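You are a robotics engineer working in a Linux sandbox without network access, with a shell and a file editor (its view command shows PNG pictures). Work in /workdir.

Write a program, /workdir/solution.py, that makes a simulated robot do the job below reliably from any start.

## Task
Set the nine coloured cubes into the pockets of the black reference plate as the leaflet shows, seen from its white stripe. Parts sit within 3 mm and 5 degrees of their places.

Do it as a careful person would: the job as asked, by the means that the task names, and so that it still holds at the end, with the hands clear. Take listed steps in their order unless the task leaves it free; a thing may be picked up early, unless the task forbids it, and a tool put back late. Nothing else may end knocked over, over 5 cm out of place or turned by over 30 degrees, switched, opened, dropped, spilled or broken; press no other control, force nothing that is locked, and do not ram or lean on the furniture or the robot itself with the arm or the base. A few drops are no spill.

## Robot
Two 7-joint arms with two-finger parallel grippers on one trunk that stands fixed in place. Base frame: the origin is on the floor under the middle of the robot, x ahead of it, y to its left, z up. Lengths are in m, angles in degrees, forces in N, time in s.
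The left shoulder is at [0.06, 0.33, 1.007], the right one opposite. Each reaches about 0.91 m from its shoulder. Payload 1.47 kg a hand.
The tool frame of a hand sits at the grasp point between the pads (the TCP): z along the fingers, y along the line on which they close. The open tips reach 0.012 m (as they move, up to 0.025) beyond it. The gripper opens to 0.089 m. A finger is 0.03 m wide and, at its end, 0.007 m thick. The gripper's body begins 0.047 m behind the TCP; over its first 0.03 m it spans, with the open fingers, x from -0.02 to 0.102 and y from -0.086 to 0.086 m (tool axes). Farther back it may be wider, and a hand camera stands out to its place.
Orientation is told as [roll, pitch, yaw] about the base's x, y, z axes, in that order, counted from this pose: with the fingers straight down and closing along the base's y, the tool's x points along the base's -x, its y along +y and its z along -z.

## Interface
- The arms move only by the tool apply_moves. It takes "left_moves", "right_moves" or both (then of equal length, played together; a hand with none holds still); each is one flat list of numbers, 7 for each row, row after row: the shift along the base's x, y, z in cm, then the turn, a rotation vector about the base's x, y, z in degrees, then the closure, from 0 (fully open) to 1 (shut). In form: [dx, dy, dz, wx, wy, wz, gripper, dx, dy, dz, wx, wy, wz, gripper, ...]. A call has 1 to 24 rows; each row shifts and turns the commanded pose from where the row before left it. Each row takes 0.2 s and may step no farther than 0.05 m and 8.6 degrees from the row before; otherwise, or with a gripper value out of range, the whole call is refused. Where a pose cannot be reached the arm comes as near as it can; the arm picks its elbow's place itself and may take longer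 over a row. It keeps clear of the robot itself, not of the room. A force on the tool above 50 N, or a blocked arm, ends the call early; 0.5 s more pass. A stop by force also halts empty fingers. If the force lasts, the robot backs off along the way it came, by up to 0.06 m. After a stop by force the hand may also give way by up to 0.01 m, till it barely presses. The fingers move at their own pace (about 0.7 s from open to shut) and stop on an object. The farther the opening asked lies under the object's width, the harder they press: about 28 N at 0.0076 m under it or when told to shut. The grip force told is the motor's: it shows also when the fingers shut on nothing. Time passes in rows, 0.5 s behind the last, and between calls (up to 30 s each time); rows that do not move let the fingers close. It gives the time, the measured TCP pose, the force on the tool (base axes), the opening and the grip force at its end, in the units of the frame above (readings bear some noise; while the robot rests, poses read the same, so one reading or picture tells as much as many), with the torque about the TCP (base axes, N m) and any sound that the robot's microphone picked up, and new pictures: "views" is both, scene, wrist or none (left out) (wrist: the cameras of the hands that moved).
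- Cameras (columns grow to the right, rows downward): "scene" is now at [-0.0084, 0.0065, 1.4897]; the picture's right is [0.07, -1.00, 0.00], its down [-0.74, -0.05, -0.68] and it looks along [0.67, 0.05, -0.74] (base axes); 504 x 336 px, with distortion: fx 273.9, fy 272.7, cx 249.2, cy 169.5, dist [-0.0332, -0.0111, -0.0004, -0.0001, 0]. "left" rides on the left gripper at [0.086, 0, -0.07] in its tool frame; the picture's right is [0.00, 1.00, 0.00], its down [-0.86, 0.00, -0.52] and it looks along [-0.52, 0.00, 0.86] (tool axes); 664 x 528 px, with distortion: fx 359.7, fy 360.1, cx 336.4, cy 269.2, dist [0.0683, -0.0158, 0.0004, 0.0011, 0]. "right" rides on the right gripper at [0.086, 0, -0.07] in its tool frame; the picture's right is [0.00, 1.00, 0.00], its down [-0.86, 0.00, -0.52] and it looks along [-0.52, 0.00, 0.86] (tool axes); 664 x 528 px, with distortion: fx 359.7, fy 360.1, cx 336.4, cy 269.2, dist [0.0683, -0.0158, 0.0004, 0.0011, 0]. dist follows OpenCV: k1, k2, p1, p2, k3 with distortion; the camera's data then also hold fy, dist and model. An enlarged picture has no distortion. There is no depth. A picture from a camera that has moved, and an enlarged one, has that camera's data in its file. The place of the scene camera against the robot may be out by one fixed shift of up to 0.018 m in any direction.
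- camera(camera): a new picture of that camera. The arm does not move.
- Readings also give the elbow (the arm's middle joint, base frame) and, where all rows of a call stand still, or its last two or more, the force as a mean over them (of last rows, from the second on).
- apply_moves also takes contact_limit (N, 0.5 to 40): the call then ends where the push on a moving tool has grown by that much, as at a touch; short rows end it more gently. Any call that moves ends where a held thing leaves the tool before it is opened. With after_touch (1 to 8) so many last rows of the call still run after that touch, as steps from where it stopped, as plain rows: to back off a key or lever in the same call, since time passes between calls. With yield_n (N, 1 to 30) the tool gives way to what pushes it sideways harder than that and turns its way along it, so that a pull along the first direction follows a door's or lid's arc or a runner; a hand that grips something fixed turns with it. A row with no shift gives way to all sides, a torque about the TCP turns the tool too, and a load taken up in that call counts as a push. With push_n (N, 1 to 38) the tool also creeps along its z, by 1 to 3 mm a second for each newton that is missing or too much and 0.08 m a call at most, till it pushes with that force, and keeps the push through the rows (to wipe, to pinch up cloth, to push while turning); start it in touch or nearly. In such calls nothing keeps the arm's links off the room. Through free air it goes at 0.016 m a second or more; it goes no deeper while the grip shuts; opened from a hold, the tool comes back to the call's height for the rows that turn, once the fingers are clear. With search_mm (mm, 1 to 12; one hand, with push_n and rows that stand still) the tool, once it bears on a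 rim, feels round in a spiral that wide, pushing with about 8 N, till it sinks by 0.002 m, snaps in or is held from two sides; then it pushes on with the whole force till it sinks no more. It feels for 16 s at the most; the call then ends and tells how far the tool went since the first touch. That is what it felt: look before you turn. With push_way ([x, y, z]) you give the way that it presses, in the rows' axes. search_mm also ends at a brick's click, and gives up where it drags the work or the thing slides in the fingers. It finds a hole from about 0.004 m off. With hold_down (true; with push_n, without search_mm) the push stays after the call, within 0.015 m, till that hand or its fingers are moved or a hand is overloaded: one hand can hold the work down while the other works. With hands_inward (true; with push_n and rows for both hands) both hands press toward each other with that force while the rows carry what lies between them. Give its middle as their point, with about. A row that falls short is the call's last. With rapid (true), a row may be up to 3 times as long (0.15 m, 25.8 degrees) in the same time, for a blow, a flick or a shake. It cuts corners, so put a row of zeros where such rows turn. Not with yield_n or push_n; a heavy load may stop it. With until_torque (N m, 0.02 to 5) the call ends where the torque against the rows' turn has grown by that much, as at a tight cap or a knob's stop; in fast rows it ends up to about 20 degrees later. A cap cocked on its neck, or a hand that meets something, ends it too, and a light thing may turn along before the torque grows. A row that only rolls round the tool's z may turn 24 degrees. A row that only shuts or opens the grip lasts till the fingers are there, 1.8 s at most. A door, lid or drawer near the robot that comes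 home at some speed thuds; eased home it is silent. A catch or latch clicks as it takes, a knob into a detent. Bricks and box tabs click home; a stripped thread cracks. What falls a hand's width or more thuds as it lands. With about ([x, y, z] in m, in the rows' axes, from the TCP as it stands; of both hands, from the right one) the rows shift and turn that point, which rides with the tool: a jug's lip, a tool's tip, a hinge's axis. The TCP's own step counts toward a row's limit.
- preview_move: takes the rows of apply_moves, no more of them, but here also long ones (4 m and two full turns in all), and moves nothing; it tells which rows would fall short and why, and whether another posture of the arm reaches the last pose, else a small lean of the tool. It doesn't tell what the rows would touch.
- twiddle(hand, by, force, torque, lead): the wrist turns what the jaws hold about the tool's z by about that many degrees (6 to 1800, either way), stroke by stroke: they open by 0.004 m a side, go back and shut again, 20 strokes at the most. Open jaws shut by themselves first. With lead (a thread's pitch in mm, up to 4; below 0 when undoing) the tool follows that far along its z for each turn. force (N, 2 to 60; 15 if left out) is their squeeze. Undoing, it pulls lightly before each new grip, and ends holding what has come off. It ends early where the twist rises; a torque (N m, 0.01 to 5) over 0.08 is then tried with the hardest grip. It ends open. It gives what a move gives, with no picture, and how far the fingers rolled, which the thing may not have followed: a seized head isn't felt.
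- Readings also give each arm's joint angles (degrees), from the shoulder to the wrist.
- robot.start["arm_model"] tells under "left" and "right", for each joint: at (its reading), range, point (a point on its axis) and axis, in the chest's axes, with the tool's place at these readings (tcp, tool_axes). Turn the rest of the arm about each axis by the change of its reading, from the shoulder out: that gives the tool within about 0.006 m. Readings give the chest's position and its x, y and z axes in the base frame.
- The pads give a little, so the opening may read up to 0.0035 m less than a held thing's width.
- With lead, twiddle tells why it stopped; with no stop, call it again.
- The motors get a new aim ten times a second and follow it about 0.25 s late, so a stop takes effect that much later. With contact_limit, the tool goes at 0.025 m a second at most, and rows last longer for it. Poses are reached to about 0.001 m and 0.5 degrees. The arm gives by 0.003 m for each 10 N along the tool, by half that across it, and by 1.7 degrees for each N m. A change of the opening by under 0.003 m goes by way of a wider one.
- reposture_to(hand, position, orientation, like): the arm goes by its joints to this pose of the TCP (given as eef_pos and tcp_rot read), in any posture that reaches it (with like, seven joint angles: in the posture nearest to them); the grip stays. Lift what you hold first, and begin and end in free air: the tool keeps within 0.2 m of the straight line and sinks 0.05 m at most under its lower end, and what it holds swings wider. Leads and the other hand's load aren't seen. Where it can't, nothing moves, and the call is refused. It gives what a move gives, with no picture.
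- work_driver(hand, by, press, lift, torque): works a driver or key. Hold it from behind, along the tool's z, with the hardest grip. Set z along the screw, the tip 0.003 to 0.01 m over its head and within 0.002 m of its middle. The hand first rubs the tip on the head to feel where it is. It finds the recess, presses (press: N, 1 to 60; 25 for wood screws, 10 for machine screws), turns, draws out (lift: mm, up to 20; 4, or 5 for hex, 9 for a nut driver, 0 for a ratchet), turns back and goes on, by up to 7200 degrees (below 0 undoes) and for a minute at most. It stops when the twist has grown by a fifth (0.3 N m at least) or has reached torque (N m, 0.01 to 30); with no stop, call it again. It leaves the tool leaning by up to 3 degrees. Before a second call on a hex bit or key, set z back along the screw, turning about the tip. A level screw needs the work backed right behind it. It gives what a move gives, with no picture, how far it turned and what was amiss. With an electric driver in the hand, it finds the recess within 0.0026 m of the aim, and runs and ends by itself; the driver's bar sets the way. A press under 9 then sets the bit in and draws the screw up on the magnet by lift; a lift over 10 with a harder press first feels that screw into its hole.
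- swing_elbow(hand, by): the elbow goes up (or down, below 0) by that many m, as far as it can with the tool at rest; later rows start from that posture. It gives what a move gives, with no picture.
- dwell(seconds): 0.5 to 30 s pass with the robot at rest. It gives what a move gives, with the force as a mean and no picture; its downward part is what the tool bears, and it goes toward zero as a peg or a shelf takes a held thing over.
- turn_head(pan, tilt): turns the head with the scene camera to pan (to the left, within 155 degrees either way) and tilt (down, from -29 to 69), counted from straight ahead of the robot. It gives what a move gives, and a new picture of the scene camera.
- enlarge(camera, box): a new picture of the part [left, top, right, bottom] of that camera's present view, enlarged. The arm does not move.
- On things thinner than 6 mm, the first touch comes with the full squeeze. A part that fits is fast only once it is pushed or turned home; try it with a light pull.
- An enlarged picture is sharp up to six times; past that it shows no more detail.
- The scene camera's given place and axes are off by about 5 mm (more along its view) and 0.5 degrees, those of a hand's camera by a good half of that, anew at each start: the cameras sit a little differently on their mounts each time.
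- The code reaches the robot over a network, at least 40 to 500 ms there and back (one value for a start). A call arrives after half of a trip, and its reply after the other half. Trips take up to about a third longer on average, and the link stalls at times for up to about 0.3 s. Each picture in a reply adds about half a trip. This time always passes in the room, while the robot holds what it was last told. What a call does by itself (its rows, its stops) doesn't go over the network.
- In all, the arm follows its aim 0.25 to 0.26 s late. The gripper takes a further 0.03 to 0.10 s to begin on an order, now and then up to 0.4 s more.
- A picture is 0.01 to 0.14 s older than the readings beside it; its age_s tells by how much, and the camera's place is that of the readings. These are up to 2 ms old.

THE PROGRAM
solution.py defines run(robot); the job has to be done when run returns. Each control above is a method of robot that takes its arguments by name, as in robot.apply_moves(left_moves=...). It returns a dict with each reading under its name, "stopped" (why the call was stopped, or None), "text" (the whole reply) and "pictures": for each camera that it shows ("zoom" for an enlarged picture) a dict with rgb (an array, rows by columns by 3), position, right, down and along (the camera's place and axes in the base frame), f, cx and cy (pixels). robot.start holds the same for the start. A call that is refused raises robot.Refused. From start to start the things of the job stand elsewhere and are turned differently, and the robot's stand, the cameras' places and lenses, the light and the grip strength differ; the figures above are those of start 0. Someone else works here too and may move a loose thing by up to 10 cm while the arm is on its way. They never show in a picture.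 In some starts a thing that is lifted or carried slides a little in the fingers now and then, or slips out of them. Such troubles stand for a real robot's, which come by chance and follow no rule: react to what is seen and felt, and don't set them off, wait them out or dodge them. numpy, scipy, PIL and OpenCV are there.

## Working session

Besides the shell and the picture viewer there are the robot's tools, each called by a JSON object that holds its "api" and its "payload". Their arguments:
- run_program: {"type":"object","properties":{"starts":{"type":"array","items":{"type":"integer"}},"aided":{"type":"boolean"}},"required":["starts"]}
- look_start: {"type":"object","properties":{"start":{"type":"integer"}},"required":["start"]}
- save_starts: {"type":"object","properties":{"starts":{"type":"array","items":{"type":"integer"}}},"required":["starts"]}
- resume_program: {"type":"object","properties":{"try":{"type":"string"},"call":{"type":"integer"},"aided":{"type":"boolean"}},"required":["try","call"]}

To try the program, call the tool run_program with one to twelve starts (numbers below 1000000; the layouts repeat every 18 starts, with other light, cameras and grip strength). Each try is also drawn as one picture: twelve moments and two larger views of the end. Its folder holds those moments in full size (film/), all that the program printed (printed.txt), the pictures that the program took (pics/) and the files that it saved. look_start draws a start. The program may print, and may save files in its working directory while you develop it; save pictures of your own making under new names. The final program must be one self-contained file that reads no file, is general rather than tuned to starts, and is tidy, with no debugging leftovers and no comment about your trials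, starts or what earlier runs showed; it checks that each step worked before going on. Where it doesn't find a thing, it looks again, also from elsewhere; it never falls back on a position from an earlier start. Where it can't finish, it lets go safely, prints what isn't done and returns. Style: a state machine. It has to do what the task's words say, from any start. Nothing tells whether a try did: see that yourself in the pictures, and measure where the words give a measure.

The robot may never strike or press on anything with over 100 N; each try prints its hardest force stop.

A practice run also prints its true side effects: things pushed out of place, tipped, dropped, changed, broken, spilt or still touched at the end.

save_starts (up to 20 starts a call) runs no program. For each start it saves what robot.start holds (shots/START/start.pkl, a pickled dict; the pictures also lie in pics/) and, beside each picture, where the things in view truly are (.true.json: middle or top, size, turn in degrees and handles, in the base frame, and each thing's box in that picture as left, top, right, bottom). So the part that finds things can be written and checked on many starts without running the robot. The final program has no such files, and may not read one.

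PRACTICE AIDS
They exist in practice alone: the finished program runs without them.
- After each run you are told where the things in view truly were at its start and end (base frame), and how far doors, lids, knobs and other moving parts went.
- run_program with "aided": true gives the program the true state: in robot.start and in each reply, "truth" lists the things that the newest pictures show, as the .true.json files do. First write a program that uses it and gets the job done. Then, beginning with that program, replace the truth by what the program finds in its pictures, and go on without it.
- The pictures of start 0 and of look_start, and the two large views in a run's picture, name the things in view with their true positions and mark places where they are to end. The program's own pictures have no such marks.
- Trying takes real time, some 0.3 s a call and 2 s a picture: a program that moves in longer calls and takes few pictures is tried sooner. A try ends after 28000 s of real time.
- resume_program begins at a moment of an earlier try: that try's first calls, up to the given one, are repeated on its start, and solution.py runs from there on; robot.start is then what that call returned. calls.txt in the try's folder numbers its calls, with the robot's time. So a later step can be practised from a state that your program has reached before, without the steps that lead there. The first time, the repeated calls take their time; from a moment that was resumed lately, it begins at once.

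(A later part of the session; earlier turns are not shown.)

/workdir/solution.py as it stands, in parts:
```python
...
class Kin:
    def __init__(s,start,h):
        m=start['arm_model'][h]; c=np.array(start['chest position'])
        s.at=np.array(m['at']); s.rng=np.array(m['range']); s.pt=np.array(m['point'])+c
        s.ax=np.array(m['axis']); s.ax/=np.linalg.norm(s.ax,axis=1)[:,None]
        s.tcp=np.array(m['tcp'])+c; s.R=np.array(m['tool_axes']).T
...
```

View /workdir/dev/t.png

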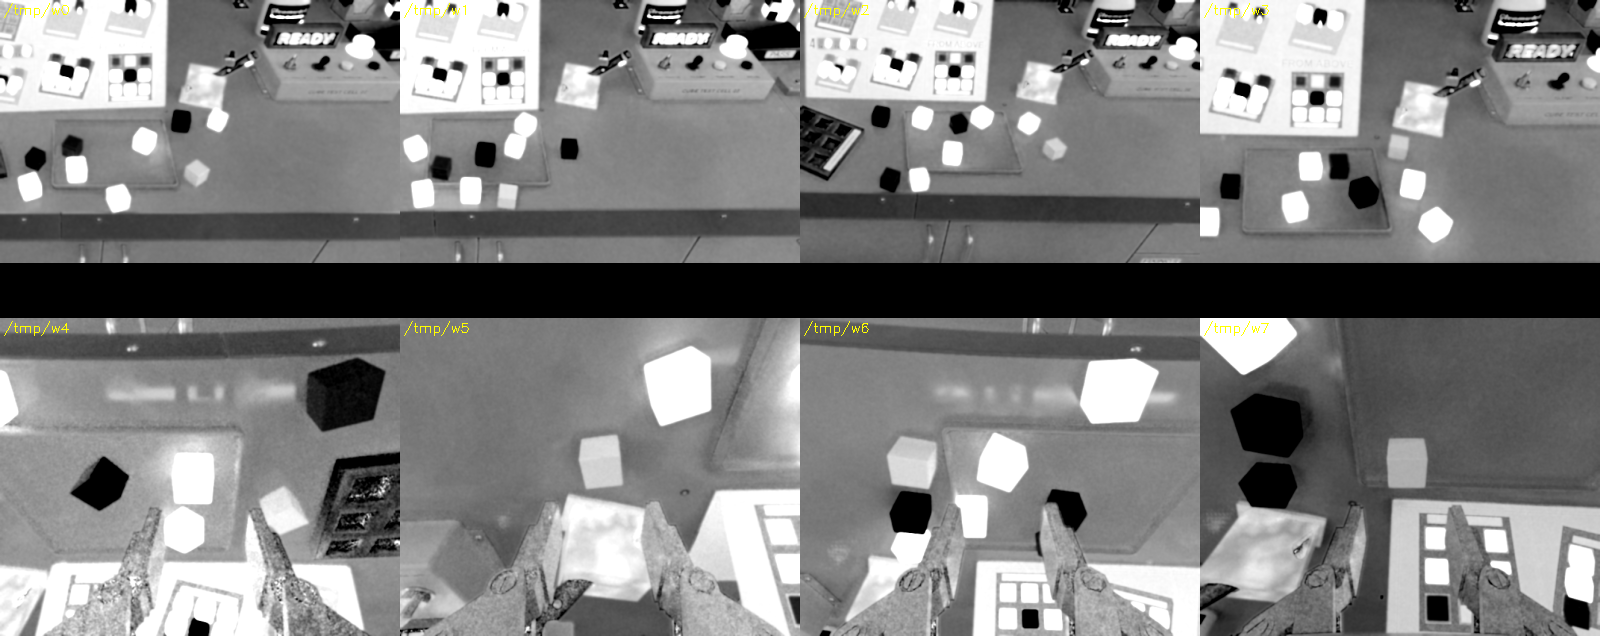

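```bash
cd /workdir
cat > dev/p1_vision.py <<'E'
"""Sets the nine coloured cubes into the reference plate as the leaflet shows.

The head camera reads the leaflet and finds the plate and the cubes; the hand
cameras measure them from close by, by fitting their outlines to the edges in
the picture.  A cube that the hand at the plate cannot reach is first brought
nearer by the other hand.  The job itself is the state machine in class Job.
Lengths are in metres and angles in degrees.
"""
import enum
import itertools
from dataclasses import dataclass
from functools import cached_property

import cv2
import numpy as np
from scipy.optimize import least_squares, linear_sum_assignment
from scipy.spatial.transform import Rotation

# ---------------------------------------------------------------- the things

CUBE = 0.030
CUBE_ROUNDING = 0.001
PLATE_HALF = (0.0745, 0.0805)       # plate frame: origin on top, stripe toward -y
PLATE_HEIGHT = 0.0185
STRIPE = (-0.0606, 0.0606, -0.0788, -0.0652)
POCKET_PITCH = 0.047
POCKET_SHIFT = 0.006
POCKET_DEPTH = 0.0105
TRAY_FLOOR = 0.004
SHEET_SIZE = (0.420, 0.320)         # sheet frame: origin at its foot, y up the sheet
SHEET_LEAN = 35.0
PANEL_PITCH = 0.0322                # of the squares in the leaflet's view from above
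ROUGH_BENCH_HEIGHT = 0.85           # only until the hand camera has measured it

# Shares of red and green, and brightness, with the bench top taken as white.
COLOURS = {
    "red": (0.67, 0.16, 1.0), "orange": (0.60, 0.30, 1.2), "yellow": (0.50, 0.43, 1.2),
    "green": (0.18, 0.57, 0.7), "blue": (0.15, 0.26, 0.85), "purple": (0.37, 0.17, 0.85),
    "pink": (0.44, 0.25, 1.2), "brown": (0.48, 0.31, 0.55), "white": (0.345, 0.333, 1.2),
}

UP = np.array([0.0, 0.0, 1.0])
SIGNS = np.array(list(itertools.product((-1.0, 1.0), repeat=3)))


# ------------------------------------------------------------------ geometry

def turn(axis, degrees):
    return Rotation.from_euler(axis, degrees, degrees=True).as_matrix()


def rotation_vector(matrix):
    return Rotation.from_matrix(matrix).as_rotvec(degrees=True)


def rotation_matrix(vector):
    return Rotation.from_rotvec(vector, degrees=True).as_matrix()


def wrap(angle, period=360.0):
    return (angle + period / 2) % period - period / 2


def unit(vectors):
    return vectors / np.maximum(np.linalg.norm(vectors, axis=-1, keepdims=True), 1e-12)


def level_distance(a, b):
    return np.linalg.norm(np.asarray(a)[..., :2] - np.asarray(b)[..., :2], axis=-1)


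class Pose:
    def __init__(self, p=(0.0, 0.0, 0.0), axes=None):
        self.p = np.array(p, float)
        self.axes = np.eye(3) if axes is None else np.array(axes, float)

    def __matmul__(self, other):
        return Pose(self.place(other.p), self.axes @ other.axes)

    def inverse(self):
        return Pose(-self.p @ self.axes, self.axes.T)

    def place(self, local):
        return np.asarray(local) @ self.axes.T + self.p

    def local(self, points):
        return (np.asarray(points) - self.p) @ self.axes

    def shifted(self, shift):
        return Pose(self.p + shift, self.axes)

    def raised(self, height):
        return self.shifted(UP * height)

    def levelled(self):
        return Pose(self.p, turn("z", self.yaw))

    def stood_up(self):
        """The same cube, with its most upright axis named z."""
        first = int(np.argmax(np.abs(self.axes[2])))
        z = self.axes[:, first] * np.sign(self.axes[2, first])
        y = min((self.axes[:, k] for k in range(3) if k != first), key=lambda a: abs(a[2]))
        return Pose(self.p, np.column_stack([np.cross(y, z), y, z]))

    @property
    def yaw(self):
        return np.degrees(np.arctan2(-self.axes[0, 1], self.axes[1, 1]))

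    @property
    def tilt(self):
        return np.degrees(np.arccos(min(1.0, abs(self.axes[2, 2]))))


def box_corners(low, high):
    return np.where(SIGNS < 0, low, high)


def cube_corners(cube):
    return cube.place(SIGNS * CUBE / 2)


def seat(plate, pocket):
    """The pose of a cube that sits in a pocket (row from the far side, column from the left)."""
    row, column = pocket
    return plate @ Pose([(column - 1) * POCKET_PITCH, (1 - row) * POCKET_PITCH + POCKET_SHIFT,
                         CUBE / 2 - POCKET_DEPTH])


POCKETS = list(itertools.product(range(3), repeat=2))


def beyond_plate(plate, points):
    """How far points lie outside the plate, seen from above."""
    return (np.abs(plate.local(points)[..., :2]) - PLATE_HALF).max(axis=-1)


def beyond_foot(sheet, points):
    """How far points lie behind the line on which the leaflet stands, and how far beside it."""
    local = sheet.levelled().local(points)
    return local[..., 1], np.abs(local[..., 0]) - SHEET_SIZE[0] / 2


# ------------------------------------------------------------------ pictures

class View:
    """A picture with its camera; mount corrects the camera's given place."""

    def __init__(self, picture, mount):
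        self.rgb = np.asarray(picture["rgb"], np.float32)
        left, _, right = np.linalg.svd(np.array([picture[k] for k in ("right", "down", "along")]).T)
        self.given = Pose(picture["position"], left @ right)
        self.pose = self.given @ mount
        self.focal = np.array([picture["f"], picture.get("fy", picture["f"])])
        self.centre = np.array([picture["cx"], picture["cy"]])
        self.lens = np.array(picture.get("dist", np.zeros(5)), float)
        self.size = np.array(self.rgb.shape[1::-1])
        self.open = np.ones(self.rgb.shape[:2], np.float32)
        self._evidence = {}

    def project(self, points):
        local = self.pose.local(points)
        depth = np.maximum(local[..., 2], 1e-3)
        x, y = local[..., 0] / depth, local[..., 1] / depth
        k1, k2, p1, p2, k3 = self.lens
        r = np.minimum(x * x + y * y, 1.8)
        gain = 1 + r * (k1 + r * (k2 + r * k3)) + 2 * np.clip(p1 * y + p2 * x, -0.01, 0.01)
        return np.stack([x * gain + p2 * r, y * gain + p1 * r], axis=-1) * self.focal + self.centre

    def at_height(self, pixels, height):
        """Where the rays through pixels meet a level plane."""
        plain = (np.asarray(pixels, float).reshape(-1, 1, 2) - self.centre) / self.focal
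        plain = cv2.undistortPoints(plain, np.eye(3), self.lens).reshape(-1, 2)
        rays = np.column_stack([plain, np.ones(len(plain))]) @ self.pose.axes.T
        return self.pose.p + rays * ((height - self.pose.p[2]) / rays[:, 2:])

    @staticmethod
    def sample(image, pixels):
        pixels = np.clip(pixels, -9999, 9999).astype(np.float32)
        return cv2.remap(image, pixels[..., 0], pixels[..., 1], cv2.INTER_LINEAR)

    def pixel_size(self, point):
        return self.pose.local(point)[2] / self.focal[0]

    def covering(self, solids):
        """A mask of the picture's open parts, less those behind some convex solids."""
        mask = self.open.copy()
        for corners in solids:
            pixels = np.clip(self.project(corners), -9999, 9999)
            cv2.fillConvexPoly(mask, cv2.convexHull(np.rint(pixels).astype(np.int32)), 0.0)
        return mask

    @cached_property
    def smooth(self):
        return cv2.GaussianBlur(self.rgb, (0, 0), 0.8)

    @cached_property
    def balanced(self):
        """The colours as shares of the bench top's."""
        pixels = self.smooth[::4, ::4].reshape(-1, 3)
        most, least = pixels.max(axis=1), pixels.min(axis=1)
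        pale = (least > 0.55 * most) & (most > 0.6 * np.percentile(most, 90))
        bluish = pale & (pixels[:, 2] > 1.12 * pixels[:, 0]) & (most < 250)
        cast = np.median(pixels[bluish], axis=0) if bluish.mean() > 0.03 else np.array([0.85, 1, 1.08])
        level = np.median(pixels[pale, 1]) if pale.any() else 200.0
        return (self.smooth + 1) / (cast / cast[1] * level).astype(np.float32)

    @cached_property
    def warmth(self):
        return np.log(self.balanced[..., 0] / self.balanced[..., 2])

    @cached_property
    def darkness(self):
        return np.clip(-np.log(self.balanced.max(axis=2)) / np.log(3.0), 0, 1).astype(np.float32)

    @cached_property
    def _colour_distances(self):
        return colour_distances(self.balanced)

    def evidence(self, colour):
        """High where the picture has a cube's colour; white is told from the bench by its warmth."""
        if colour not in self._evidence:
            index = list(COLOURS).index(colour)
            own = self._colour_distances[index]
            other = np.delete(self._colour_distances, index, axis=0).min(axis=0)
            bright = self.balanced.max(axis=2) / COLOURS[colour][2]
            value = (np.clip(0.5 + (other - own) / 0.05, 0, 1) * np.clip((0.15 - own) / 0.04, 0, 1)
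                     * np.clip((bright - 0.27) / 0.12, 0, 1))
            if colour == "white":
                value *= np.clip(0.4 + self.warmth / 0.18, 0.1, 1.4)
            self._evidence[colour] = value.astype(np.float32)
        return self._evidence[colour]


def colour_distances(balanced):
    shares = balanced / balanced.sum(axis=-1, keepdims=True)
    wanted = np.array([(r, g, 1 - r - g) for r, g, _ in COLOURS.values()], np.float32)
    return np.stack([np.linalg.norm(shares - w, axis=-1) for w in wanted])


class Map:
    """A grid of points on a level plane, for looking at pictures from above."""

    def __init__(self, low, high, height, step):
        self.step = step
        x, y = np.meshgrid(np.arange(low[0], high[0], step), np.arange(low[1], high[1], step))
        self.points = np.stack([x, y, np.full_like(x, height)], axis=-1)

    def peaks(self, response, least, spacing, count):
        size = int(spacing / self.step) | 1
        tops = (response >= cv2.dilate(response, np.ones((size, size)))) & (response > least)
        found = []
        for point in self.points[tops][np.argsort(-response[tops])]:
            if all(level_distance(point, other) > spacing / 2 for other in found):
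                found.append(point)
            if len(found) == count:
                break
        return found


def bench_map(height, step):
    return Map((0.25, -0.70), (0.95, 0.70), height, step)


# ------------------------------------------------------------ fitting outlines

def edge_samples(start, end, away, eye, count, rounding=0.0):
    """Points on an edge, each with the direction across the edge as the eye sees it."""
    points = start + np.linspace(0, 1, count + 2)[1:-1, None] * (end - start)
    across = unit(np.cross(end - start, start - eye))
    across = across * np.sign(across @ away)
    return np.hstack([points + rounding * across, np.tile(across, (count, 1))])


def box_outline(low, high, rounding, eye, spacing, least_facing=0.0):
    """The silhouette of a box; edges of faces that are seen too much edge-on are left out."""
    low, high = np.array(low) + rounding, np.array(high) - rounding
    bounds = {-1: low, 1: high}
    samples = []
    for along, a, b in ((0, 1, 2), (1, 0, 2), (2, 0, 1)):
        for sign_a, sign_b in itertools.product((-1, 1), repeat=2):
            start, away = low.copy(), np.zeros(3)
            start[a], start[b] = bounds[sign_a][a], bounds[sign_b][b]
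            away[a], away[b] = sign_a, sign_b
            facing = (away * unit(eye - start))[[a, b]]
            if facing.min() < 0 and facing.max() > least_facing:
                end = start.copy()
                end[along] = high[along]
                count = max(2, int((high[along] - low[along]) / spacing))
                samples.append(edge_samples(start, end, away, eye, count, rounding))
    return np.vstack(samples) if samples else np.zeros((0, 6))


def rectangle_outline(x0, x1, y0, y1, eye, spacing, outward=1):
    corners = np.array([[x0, y0, 0], [x1, y0, 0], [x1, y1, 0], [x0, y1, 0]])
    return np.vstack([
        edge_samples(a, b, np.cross(b - a, UP) * outward, eye, max(4, int(np.linalg.norm(b - a) / spacing)))
        for a, b in zip(corners, np.roll(corners, -1, axis=0))])


def cube_outline(eye):
    return box_outline([-CUBE / 2] * 3, [CUBE / 2] * 3, CUBE_ROUNDING, eye, 0.0028)


def seated_outline(eye):
    samples = cube_outline(eye)
    return samples[samples[:, 2] > POCKET_DEPTH - CUBE / 2 + 0.001]


def plate_outline(eye):
    x, y = PLATE_HALF
    return np.vstack([box_outline([-x, -y, -PLATE_HEIGHT], [x, y, 0], 0.0, eye, 0.005, 0.3),
                      rectangle_outline(*STRIPE, eye, 0.005, outward=-1)])


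def sheet_outline(eye):
    width, height = SHEET_SIZE
    return rectangle_outline(-width / 2, width / 2, 0, height, eye, 0.015)


@dataclass
class Fit:
    pose: Pose
    support: float      # share of the visible outline that lies on edges
    seen: float         # share of the outline that is visible

    @property
    def merit(self):
        return self.support * min(1.0, 0.35 + self.seen)


def edge_offsets(view, evidence, mask, points, across, reach, fine):
    """How far along `across` the nearest fitting edge lies; also which points are visible."""
    pixel = view.pixel_size(points.mean(axis=0))
    step = max(pixel / 2, reach / 10)
    half = int(np.ceil(reach / step)) + 4
    offsets = np.arange(-half, half + 1) * step
    pixels = view.project(points[:, None] + across[:, None] * offsets[:, None])
    visible = view.sample(mask, pixels)[:, half - 4:half + 5].min(axis=1) > 0.9
    profile = view.sample(evidence, pixels)
    inner, outer = profile[:, :-8], profile[:, 8:]
    colours = view.sample(view.smooth, pixels)
    fits = (inner - outer > 0.22) | ((inner > 0.6) & (outer > 0.6) & (colours[:, 8:].min(axis=2) > 235))
    if fine:
        strength = np.linalg.norm(colours[:, 2:-6] - colours[:, 6:-2], axis=2)
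    else:
        strength = (profile[:, 2:-6] - profile[:, 6:-2]) * (1 - 0.4 * (offsets[4:-4] / reach) ** 2)
    rows = np.arange(len(points))
    best = np.argmax(strength * fits, axis=1)
    inside = (best > 0) & (best < strength.shape[1] - 1)
    best = np.clip(best, 1, strength.shape[1] - 2)
    before, at, after = (strength[rows, best + k] for k in (-1, 0, 1))
    found = visible & inside & fits[rows, best] & (at >= before) & (at >= after)
    fraction = 0.5 * (before - after) / np.minimum(before - 2 * at + after, -1e-6)
    return offsets[4:-4][best] + np.clip(fraction, -1, 1) * step, found, visible


def fit_outline(view, evidence, outline, start, slack, reaches, mask=None, frame=None):
    """Moves a model from `start` till its outline lies on the picture's edges.

    slack tells how freely it may shift and turn along the axes of `frame`, and
    reaches how far edges are sought in each round.
    """
    mask = view.open if mask is None else mask
    frame = np.eye(3) if frame is None else frame
    stiffness = np.diag(1 / np.square(slack))
    pixel = view.pixel_size(start.p)
    tolerance = max(0.9 * pixel, 0.0005)
    pose, support, seen = start, 0.0, 0.0
    for reach, fine in [(r, False) for r in reaches] + [(2.5 * tolerance, True)] * 2:
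        samples = outline(pose.local(view.pose.p))
        if len(samples) < 8 or view.pose.local(pose.p)[2] < 0.04:
            return Fit(start, 0.0, 0.0)
        points, across = pose.place(samples[:, :3]), samples[:, 3:] @ pose.axes.T
        offsets, found, visible = edge_offsets(view, evidence, mask, points, across, reach, fine)
        if found.sum() < 8:
            return Fit(start, 0.0, visible.mean())
        levers = np.radians(np.cross(points - pose.p, across))
        jacobian, offsets = np.hstack([across @ frame, levers @ frame])[found], offsets[found]
        drift = np.concatenate([(pose.p - start.p) @ frame, rotation_vector(pose.axes @ start.axes.T) @ frame])
        scale = tolerance / 2 if fine else max(reach / 4, tolerance)
        change = np.zeros(6)
        for widen in (3, 2, 1, 1):
            weights = 2 / (1 + ((offsets - jacobian @ change) / (scale * widen)) ** 2) ** 2 / scale ** 2
            change = np.linalg.solve(jacobian.T @ (jacobian * weights[:, None]) + stiffness,
                                     jacobian.T @ (offsets * weights) - stiffness @ drift)
        pose = Pose(pose.p + frame @ change[:3], rotation_matrix(frame @ change[3:]) @ pose.axes)
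        support = np.sum(np.abs(offsets - jacobian @ change) < tolerance) / visible.sum()
        seen = visible.mean()
    return Fit(pose, support, seen)


def best_of(fits):
    return max(fits, key=lambda fit: fit.merit, default=Fit(Pose(), 0.0, 0.0))


# --------------------------------------------------------------- the leaflet

def find_sheet(view, bench):
    """The pose of the leaflet: the largest patch of warm white paper."""
    paper = ((view.warmth > 0.09) & (view.balanced.min(axis=2) > 0.55)).astype(np.uint8)
    paper = cv2.morphologyEx(paper, cv2.MORPH_CLOSE, np.ones((3, 3)))
    contours, _ = cv2.findContours(paper, cv2.RETR_EXTERNAL, cv2.CHAIN_APPROX_SIMPLE)
    fits = []
    for contour in sorted(contours, key=cv2.contourArea, reverse=True)[:3]:
        size = int(np.sqrt(cv2.contourArea(contour)) / 4) | 1
        if size < 9:
            continue
        filled = cv2.drawContours(np.zeros_like(paper), [contour], 0, 1, -1)
        filled = cv2.morphologyEx(filled, cv2.MORPH_CLOSE, np.ones((size // 3 | 1,) * 2))
        core = np.argwhere(cv2.morphologyEx(filled, cv2.MORPH_OPEN, np.ones((size, size))))[:, ::-1]
        if len(core) == 0:
            continue
        left, right = view.at_height([core[np.argmax(core @ way)] for way in ((-1, 2), (1, 2))], bench)
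        yaw = np.degrees(np.arctan2(right[1] - left[1], right[0] - left[0]))
        start = Pose((left + right) / 2, turn("z", yaw) @ turn("x", 90 - SHEET_LEAN))
        evidence = cv2.GaussianBlur(filled.astype(np.float32), (0, 0), 1.0)
        fits.append(fit_outline(view, evidence, sheet_outline, start, [0.05, 0.05, 0.03, 1, 1, 10],
                                [0.04, 0.025, 0.012, 0.006]))
    best = best_of(fits)
    return best.pose if best.merit > 0.5 else None


def read_pattern(view, sheet):
    """The colour of each pocket in the leaflet's view from above, or None."""
    step, (width, height) = 0.001, SHEET_SIZE
    x, y = np.meshgrid(np.arange(-width / 2, width / 2, step), np.arange(height, 0, -step))
    page = view.sample(view.balanced, view.project(sheet.place(np.stack([x, y, 0 * x], axis=-1))))
    page = np.maximum(page, 1e-3)
    ink = np.clip(2 - page.max(axis=2) / 0.3, 0, 1) * (page.min(axis=2) > 0.55 * page.max(axis=2))

    pitch = PANEL_PITCH / step
    u, v = np.meshgrid(np.arange(-2 * pitch, 2 * pitch), np.arange(-1.8 * pitch, 2.1 * pitch))
    u, v = u / pitch, v / pitch
    panel = (np.abs(u) < 1.58) & (v > -1.58) & (v < 1.84)
    squares = np.maximum(np.abs(u - np.clip(np.rint(u), -1, 1)), np.abs(v - np.clip(np.rint(v), -1, 1))) < 0.35
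    stripe = (np.abs(u) < 1.29) & (v > 1.51) & (v < 1.80)
    template = (panel & ~squares & ~stripe).astype(np.float32)
    _, score, _, corner = cv2.minMaxLoc(cv2.matchTemplate(ink.astype(np.float32), template, cv2.TM_CCOEFF_NORMED))
    if score < 0.5:
        return None

    swatches = []
    for row, column in POCKETS:
        i, j = int(corner[1] + (row + 0.8) * pitch), int(corner[0] + (column + 1) * pitch)
        swatches.append(np.median(page[i - 5:i + 6, j - 5:j + 6].reshape(-1, 3), axis=0))
    distances = colour_distances(np.array(swatches)).T
    places, colours = linear_sum_assignment(distances)
    if distances[places, colours].max() > 0.14:
        return None
    return {POCKETS[p]: list(COLOURS)[c] for p, c in zip(places, colours)}


# ----------------------------------------------------------------- the plate

PLATE_FREE = [0.02, 0.02, 0.02, 1.0, 1.0, 5.0]
PLATE_ON_BENCH = [0.005, 0.005, 0.001, 0.3, 0.3, 3.0]


def plate_template(yaw, step):
    """Weights that reward a dark frame with a light stripe in light surroundings."""
    span = np.arange(-42, 43) * step
    x, y = np.moveaxis(np.stack(np.meshgrid(span, span), axis=-1) @ turn("z", yaw)[:2, :2], -1, 0)
    outside = np.maximum(np.abs(x) - PLATE_HALF[0], np.abs(y) - PLATE_HALF[1])
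    stripe = (np.abs(x) < STRIPE[1]) & (y > STRIPE[2]) & (y < STRIPE[3])
    pockets = np.maximum(np.abs(wrap(x, POCKET_PITCH)), np.abs(wrap(y - POCKET_SHIFT, POCKET_PITCH))) < CUBE / 2
    frame, around = (outside < 0) & ~stripe & ~pockets, (outside > 0.003) & (outside < 0.02)
    return (frame / frame.sum() - 0.6 * around / around.sum() - 0.4 * stripe / stripe.sum()).astype(np.float32)


def find_plate(view, bench, slack=PLATE_FREE, mask=None):
    mask = view.open if mask is None else mask
    top = bench_map(bench + PLATE_HEIGHT, 0.003)
    pixels = view.project(top.points)
    dark = (view.sample(view.darkness, pixels) - 0.5) * view.sample(mask, pixels)
    guesses = []
    for yaw in range(0, 360, 6):
        _, score, _, (j, i) = cv2.minMaxLoc(cv2.filter2D(dark, -1, plate_template(yaw, top.step)))
        guesses.append((score, yaw, top.points[i, j]))
    guesses.sort(key=lambda guess: -guess[0])
    best = best_of(fit_outline(view, view.darkness, plate_outline, Pose(point, turn("z", yaw)), slack,
                               [0.012, 0.008, 0.004, 0.002], mask) for _, yaw, point in guesses[:6])
    return best.pose if best.support > 0.7 and best.seen > 0.35 else None


def track_plate(view, plate, mask):
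    """The plate, if it is still about where it was."""
    fit = fit_outline(view, view.darkness, plate_outline, plate, PLATE_ON_BENCH, [0.005, 0.0025], mask)
    return fit.pose if fit.support > 0.7 and fit.seen > 0.15 else None


# ----------------------------------------------------------------- the cubes

def cube_candidates(view, colour, top, pixels, allowed):
    """Places on a map where a patch of the colour has about a cube's size."""
    known = view.sample(view.open, pixels)
    value = view.sample(view.evidence(colour), pixels) * known

    def mean_within(width):
        size = (int(width / top.step) | 1,) * 2
        return cv2.blur(value, size) / np.maximum(cv2.blur(known, size), 0.5)

    response = 0.5 * (mean_within(0.024) + mean_within(0.038)) - mean_within(0.085)
    return top.peaks(response * allowed * known, 0.13, 0.03, 4 if colour == "white" else 2)


def fit_upright_cube(view, colour, point, bench, height_slack):
    """A cube that stands level somewhere on the ray through a point."""
    evidence, eye = view.evidence(colour), view.pose.p
    slack = [0.02, 0.02, height_slack, 0.4, 0.4, 60]
    best = best_of([])
    for floor in (TRAY_FLOOR / 2, PLATE_HEIGHT, CUBE + PLATE_HEIGHT - POCKET_DEPTH):
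        centre = eye + (point - eye) * (bench + floor + CUBE / 2 - eye[2]) / (point[2] - eye[2])
        fit = best_of(fit_outline(view, evidence, cube_outline, Pose(centre, turn("z", yaw)), slack,
                                  [0.009, 0.006, 0.004, 0.002]) for yaw in (0, 30, 60))
        if fit.merit > best.merit + 0.1:
            best = fit
        if best.merit > 0.75:
            break
    return best


def fit_tilted_cube(view, colour, centre, bench):
    slack = [0.01, 0.01, 0.01, 25, 25, 60]
    starts = (Pose(centre, turn("z", way) @ turn("x", 25) @ turn("z", spin))
              for way in range(0, 360, 45) for spin in (0, 45))
    fits = (fit_outline(view, view.evidence(colour), cube_outline, start, slack, [0.008, 0.005, 0.003, 0.002])
            for start in starts)
    return best_of(fit for fit in fits if cube_corners(fit.pose)[:, 2].min() > bench - 0.004)


def fit_seated_cube(view, colour, place):
    """The cube in a pocket; no support if it does not sit right there."""
    fit = fit_outline(view, view.evidence(colour), seated_outline, place, [0.002, 0.002, 0.001, 1, 1, 2], [0.003])
    off = np.linalg.norm(fit.pose.p - place.p)
    turned = np.linalg.norm(rotation_vector(fit.pose.axes @ place.axes.T))
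    return fit if off < 0.0025 + view.pixel_size(place.p) and turned < 4 else Fit(place, 0.0, fit.seen)


def fit_held_cube(view, colour, tool, expected):
    """The cube between the pads, where it can only have slid and swung in their plane."""
    slack = [0.005, 0.0007, 0.003, 0.7, 10, 0.7]
    best = best_of([])
    for swing in (0, -15, 15, -30, 30):
        start = tool @ Pose(expected.p, turn("y", swing) @ expected.axes)
        fit = fit_outline(view, view.evidence(colour), cube_outline, start, slack, [0.008, 0.004, 0.002],
                          frame=tool.axes)
        best = fit if fit.support > best.support + 0.03 else best
        if best.support > 0.9:
            break
    return best


def find_cubes(view, colours, bench, sheet, plate, height_slack, thorough=()):
    """The best fit of each colour's cube; those named in `thorough` may also lie tilted."""
    top = bench_map(bench + CUBE / 2 + TRAY_FLOOR, 0.002)
    pixels = view.project(top.points)
    behind, beside = beyond_foot(sheet, top.points)
    allowed = ((behind < np.where(beside > 0.02, 0.06, 0.0))
               & (level_distance(top.points, view.pose.p) < 2.2 * (view.pose.p[2] - bench))).astype(np.float32)
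    found = {}
    for colour in colours:
        best = best_of([])
        for point in cube_candidates(view, colour, top, pixels, allowed):
            fit = best_of([])
            if plate is not None and beyond_plate(plate, point) < 0:
                places = sorted((seat(plate, p) for p in POCKETS), key=lambda s: level_distance(s.p, point))
                fit = best_of(fit_seated_cube(view, colour, place) for place in places[:2])
            if fit.support < 0.7:
                fit = best_of([fit, fit_upright_cube(view, colour, point, bench, height_slack)])
            if colour in thorough and fit.support < 0.85:
                tilted = fit_tilted_cube(view, colour, fit.pose.p if fit.support else point, bench)
                fit = tilted if tilted.merit > fit.merit + 0.12 else fit
            best = best_of([best, fit])
            if best.merit > 0.8:
                break
        found[colour] = Fit(best.pose.stood_up(), best.support, best.seen)
    return found


def flat_places(view, bench):
    """Points of the bench top or the tray floor, with the distance from each to the nearest edge."""
    top = bench_map(bench + TRAY_FLOOR / 2, 0.002)
    pixels = view.project(top.points)
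    shade = cv2.GaussianBlur(np.log(np.maximum(view.sample(view.balanced, pixels), 0.02)), (0, 0), 1.0)
    slope = np.hypot(*np.gradient(shade, axis=(0, 1))).max(axis=2)
    flat = (slope < 0.035) & (shade.min(axis=2) > np.log(0.4))
    room = cv2.distanceTransform(flat.astype(np.uint8), cv2.DIST_L2, 5) * top.step
    return top.points[::4, ::4].reshape(-1, 3), room[::4, ::4].ravel()
E
cat > dev/t1.py <<'E'
import sys,pickle,time; sys.path.insert(0,'dev')
from p1_vision import *
np.set_printoptions(precision=1,suppress=True,linewidth=200)
pages=[]
for s in range(1,10):
    log=pickle.load(open(f'runs/006_start{s}/log.pkl','rb')); T=log[0]['truth']
    tr=lambda n:[t for t in T if t['name']==n]
    for k in (0,1):
        v=View(list(log[k]['pictures'].values())[0],Pose()); t=time.time()
        sh=find_sheet(v,.85); pl=find_plate(v,.85)
        print(s,k,'sheet',None if sh is None else (sh.p*1000,round(sh.yaw,1),round(90-sh.tilt,1)),[(t['centre'],t['yaw']) for t in tr('leaflet')],'plate',None if pl is None else ((pl.p-tr('reference plate')[0]['centre']-[0,0,.0095])*1000,round(wrap(pl.yaw-tr('reference plate')[0]['yaw']),1)),round(time.time()-t,1), sh and read_pattern(v,sh) and ''.join(c[0] for c in read_pattern(v,sh).values()))
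    if s in(1,5) and sh is not None:
        x,y=np.meshgrid(np.arange(-.22,.22,.0005),np.arange(.33,-.01,-.0005))
        pages.append(v.sample(v.rgb,v.project(sh.place(np.stack([x,y,0*x],-1))))[:,:,::-1])
cv2.imwrite('dev/t.png',np.hstack(pages))
E
python3 dev/t1.py 2>&1 | sed 's/np.float64//g; s/array//g'
```

```text
1 0 sheet None [] plate (([  8.7,   4.4, -23.6]), (0.5)) 0.3 None
1 1 sheet None [] plate (([  8. ,   4.1, -24.4]), (0.3)) 0.3 None
2 0 sheet (([775.2,  19.5, 808.3]), (-86.9), (34.3)) [] plate (([12.4,  2.9, -1.3]), (-0.2)) 0.3 None
2 1 sheet (([764.4,  16.2, 815.9]), (-86.0), (33.7)) [] plate (([10.8,  1.9, -0.8]), (-0.2)) 0.3 None
3 0 sheet None [] plate (([18.5,  3.8, -4.9]), (0.6)) 0.3 None
3 1 sheet None [] plate (([16.7,  2.5, -4.2]), (0.7)) 0.3 None
4 0 sheet None [] plate (([-14.1,  -5.7,  -4.2]), (0.3)) 0.3 None
4 1 sheet None [] plate (([-14.2,  -6. ,  -5.5]), (0.3)) 0.3 None
5 0 sheet (([809.8, -68.6, 854.8]), (-90.7), (36.0)) [] plate (([16.8, -6.3, -3.1]), (-0.0)) 0.3 None
5 1 sheet None [] plate (([15.1, -7.2, -2.6]), (-0.1)) 0.3 None
6 0 sheet None [] plate (([21.3, 10.7, -5.1]), (-0.0)) 0.3 None
6 1 sheet (([804.7,  24.8, 828.2]), (-90.4), (33.3)) [] plate (([21.2,  9.7, -6. ]), (-0.1)) 0.3 gwpobyprb
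7 0 sheet (([746.3, -57.7, 839.8]), (-94.8), (36.5)) [] plate (([ 2.5, -3.9, -9.2]), (-0.4)) 0.3 None
7 1 sheet (([744.6, -63.2, 833.2]), (-92.2), (32.1)) [] plate (([  2.8,  -4.3, -11. ]), (-0.4)) 0.3 gwpobyprb
8 0 sheet None [] plate (([ 8.7, 18.6, -1.2]), (-0.1)) 0.3 None
8 1 sheet None [] plate (([ 5.5, 17.5,  1.2]), (-0.2)) 0.3 None
9 0 sheet (([714.4,  33.6, 799.6]), (-92.2), (34.1)) [] plate (([  2.1,  16.4, -12. ]), (0.1)) 0.3 gwpobyprb
9 1 sheet None [] plate (([  1.4,  15.5, -12.2]), (0.1)) 0.3 None
Traceback (most recent call last):
  File "/workdir/dev/t1.py", line 15, in <module>
    cv2.imwrite('dev/t.png',np.hstack(pages))
                            ~~~~~~~~~^^^^^^^
ValueError: need at least one  to concatenate
```

View /workdir/dev/t.png

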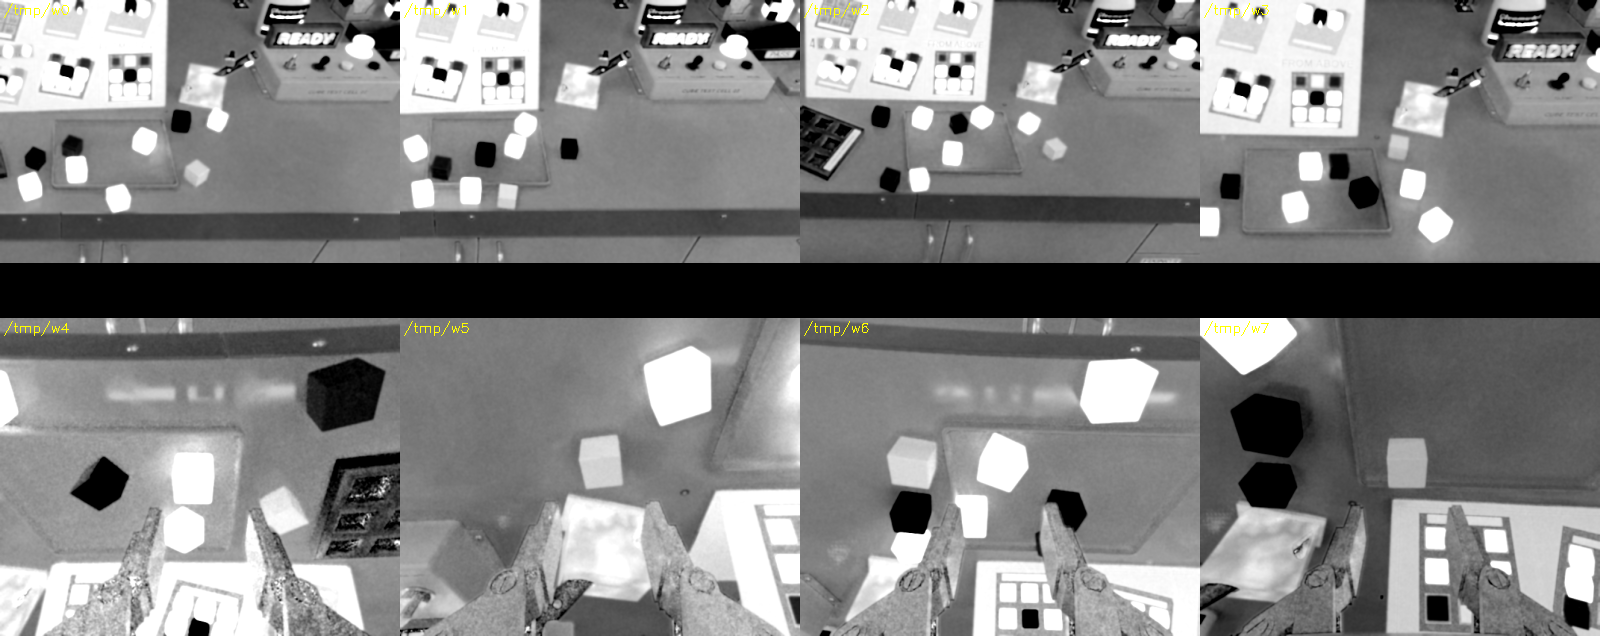

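```bash
cd /workdir; ls; ls dev; wc -l dev/*.py
```

```text
dev
pics
runs
shots
solution.py
start0
ba.py
base.py
basec.py
col.py
k1.py
kin.py
lst.py
m0.png
m1.png
m2.png
m2.py
meas.py
mont.py
p1_vision.py
t.png
t1.py
t2.png
tile.py
vis0.py
warm.py
   79 dev/ba.py
   26 dev/base.py
   12 dev/basec.py
   33 dev/col.py
   29 dev/k1.py
   26 dev/kin.py
   15 dev/lst.py
   12 dev/m2.py
   25 dev/meas.py
   22 dev/mont.py
  588 dev/p1_vision.py
   15 dev/t1.py
   11 dev/tile.py
   17 dev/vis0.py
    9 dev/warm.py
  919 total
```

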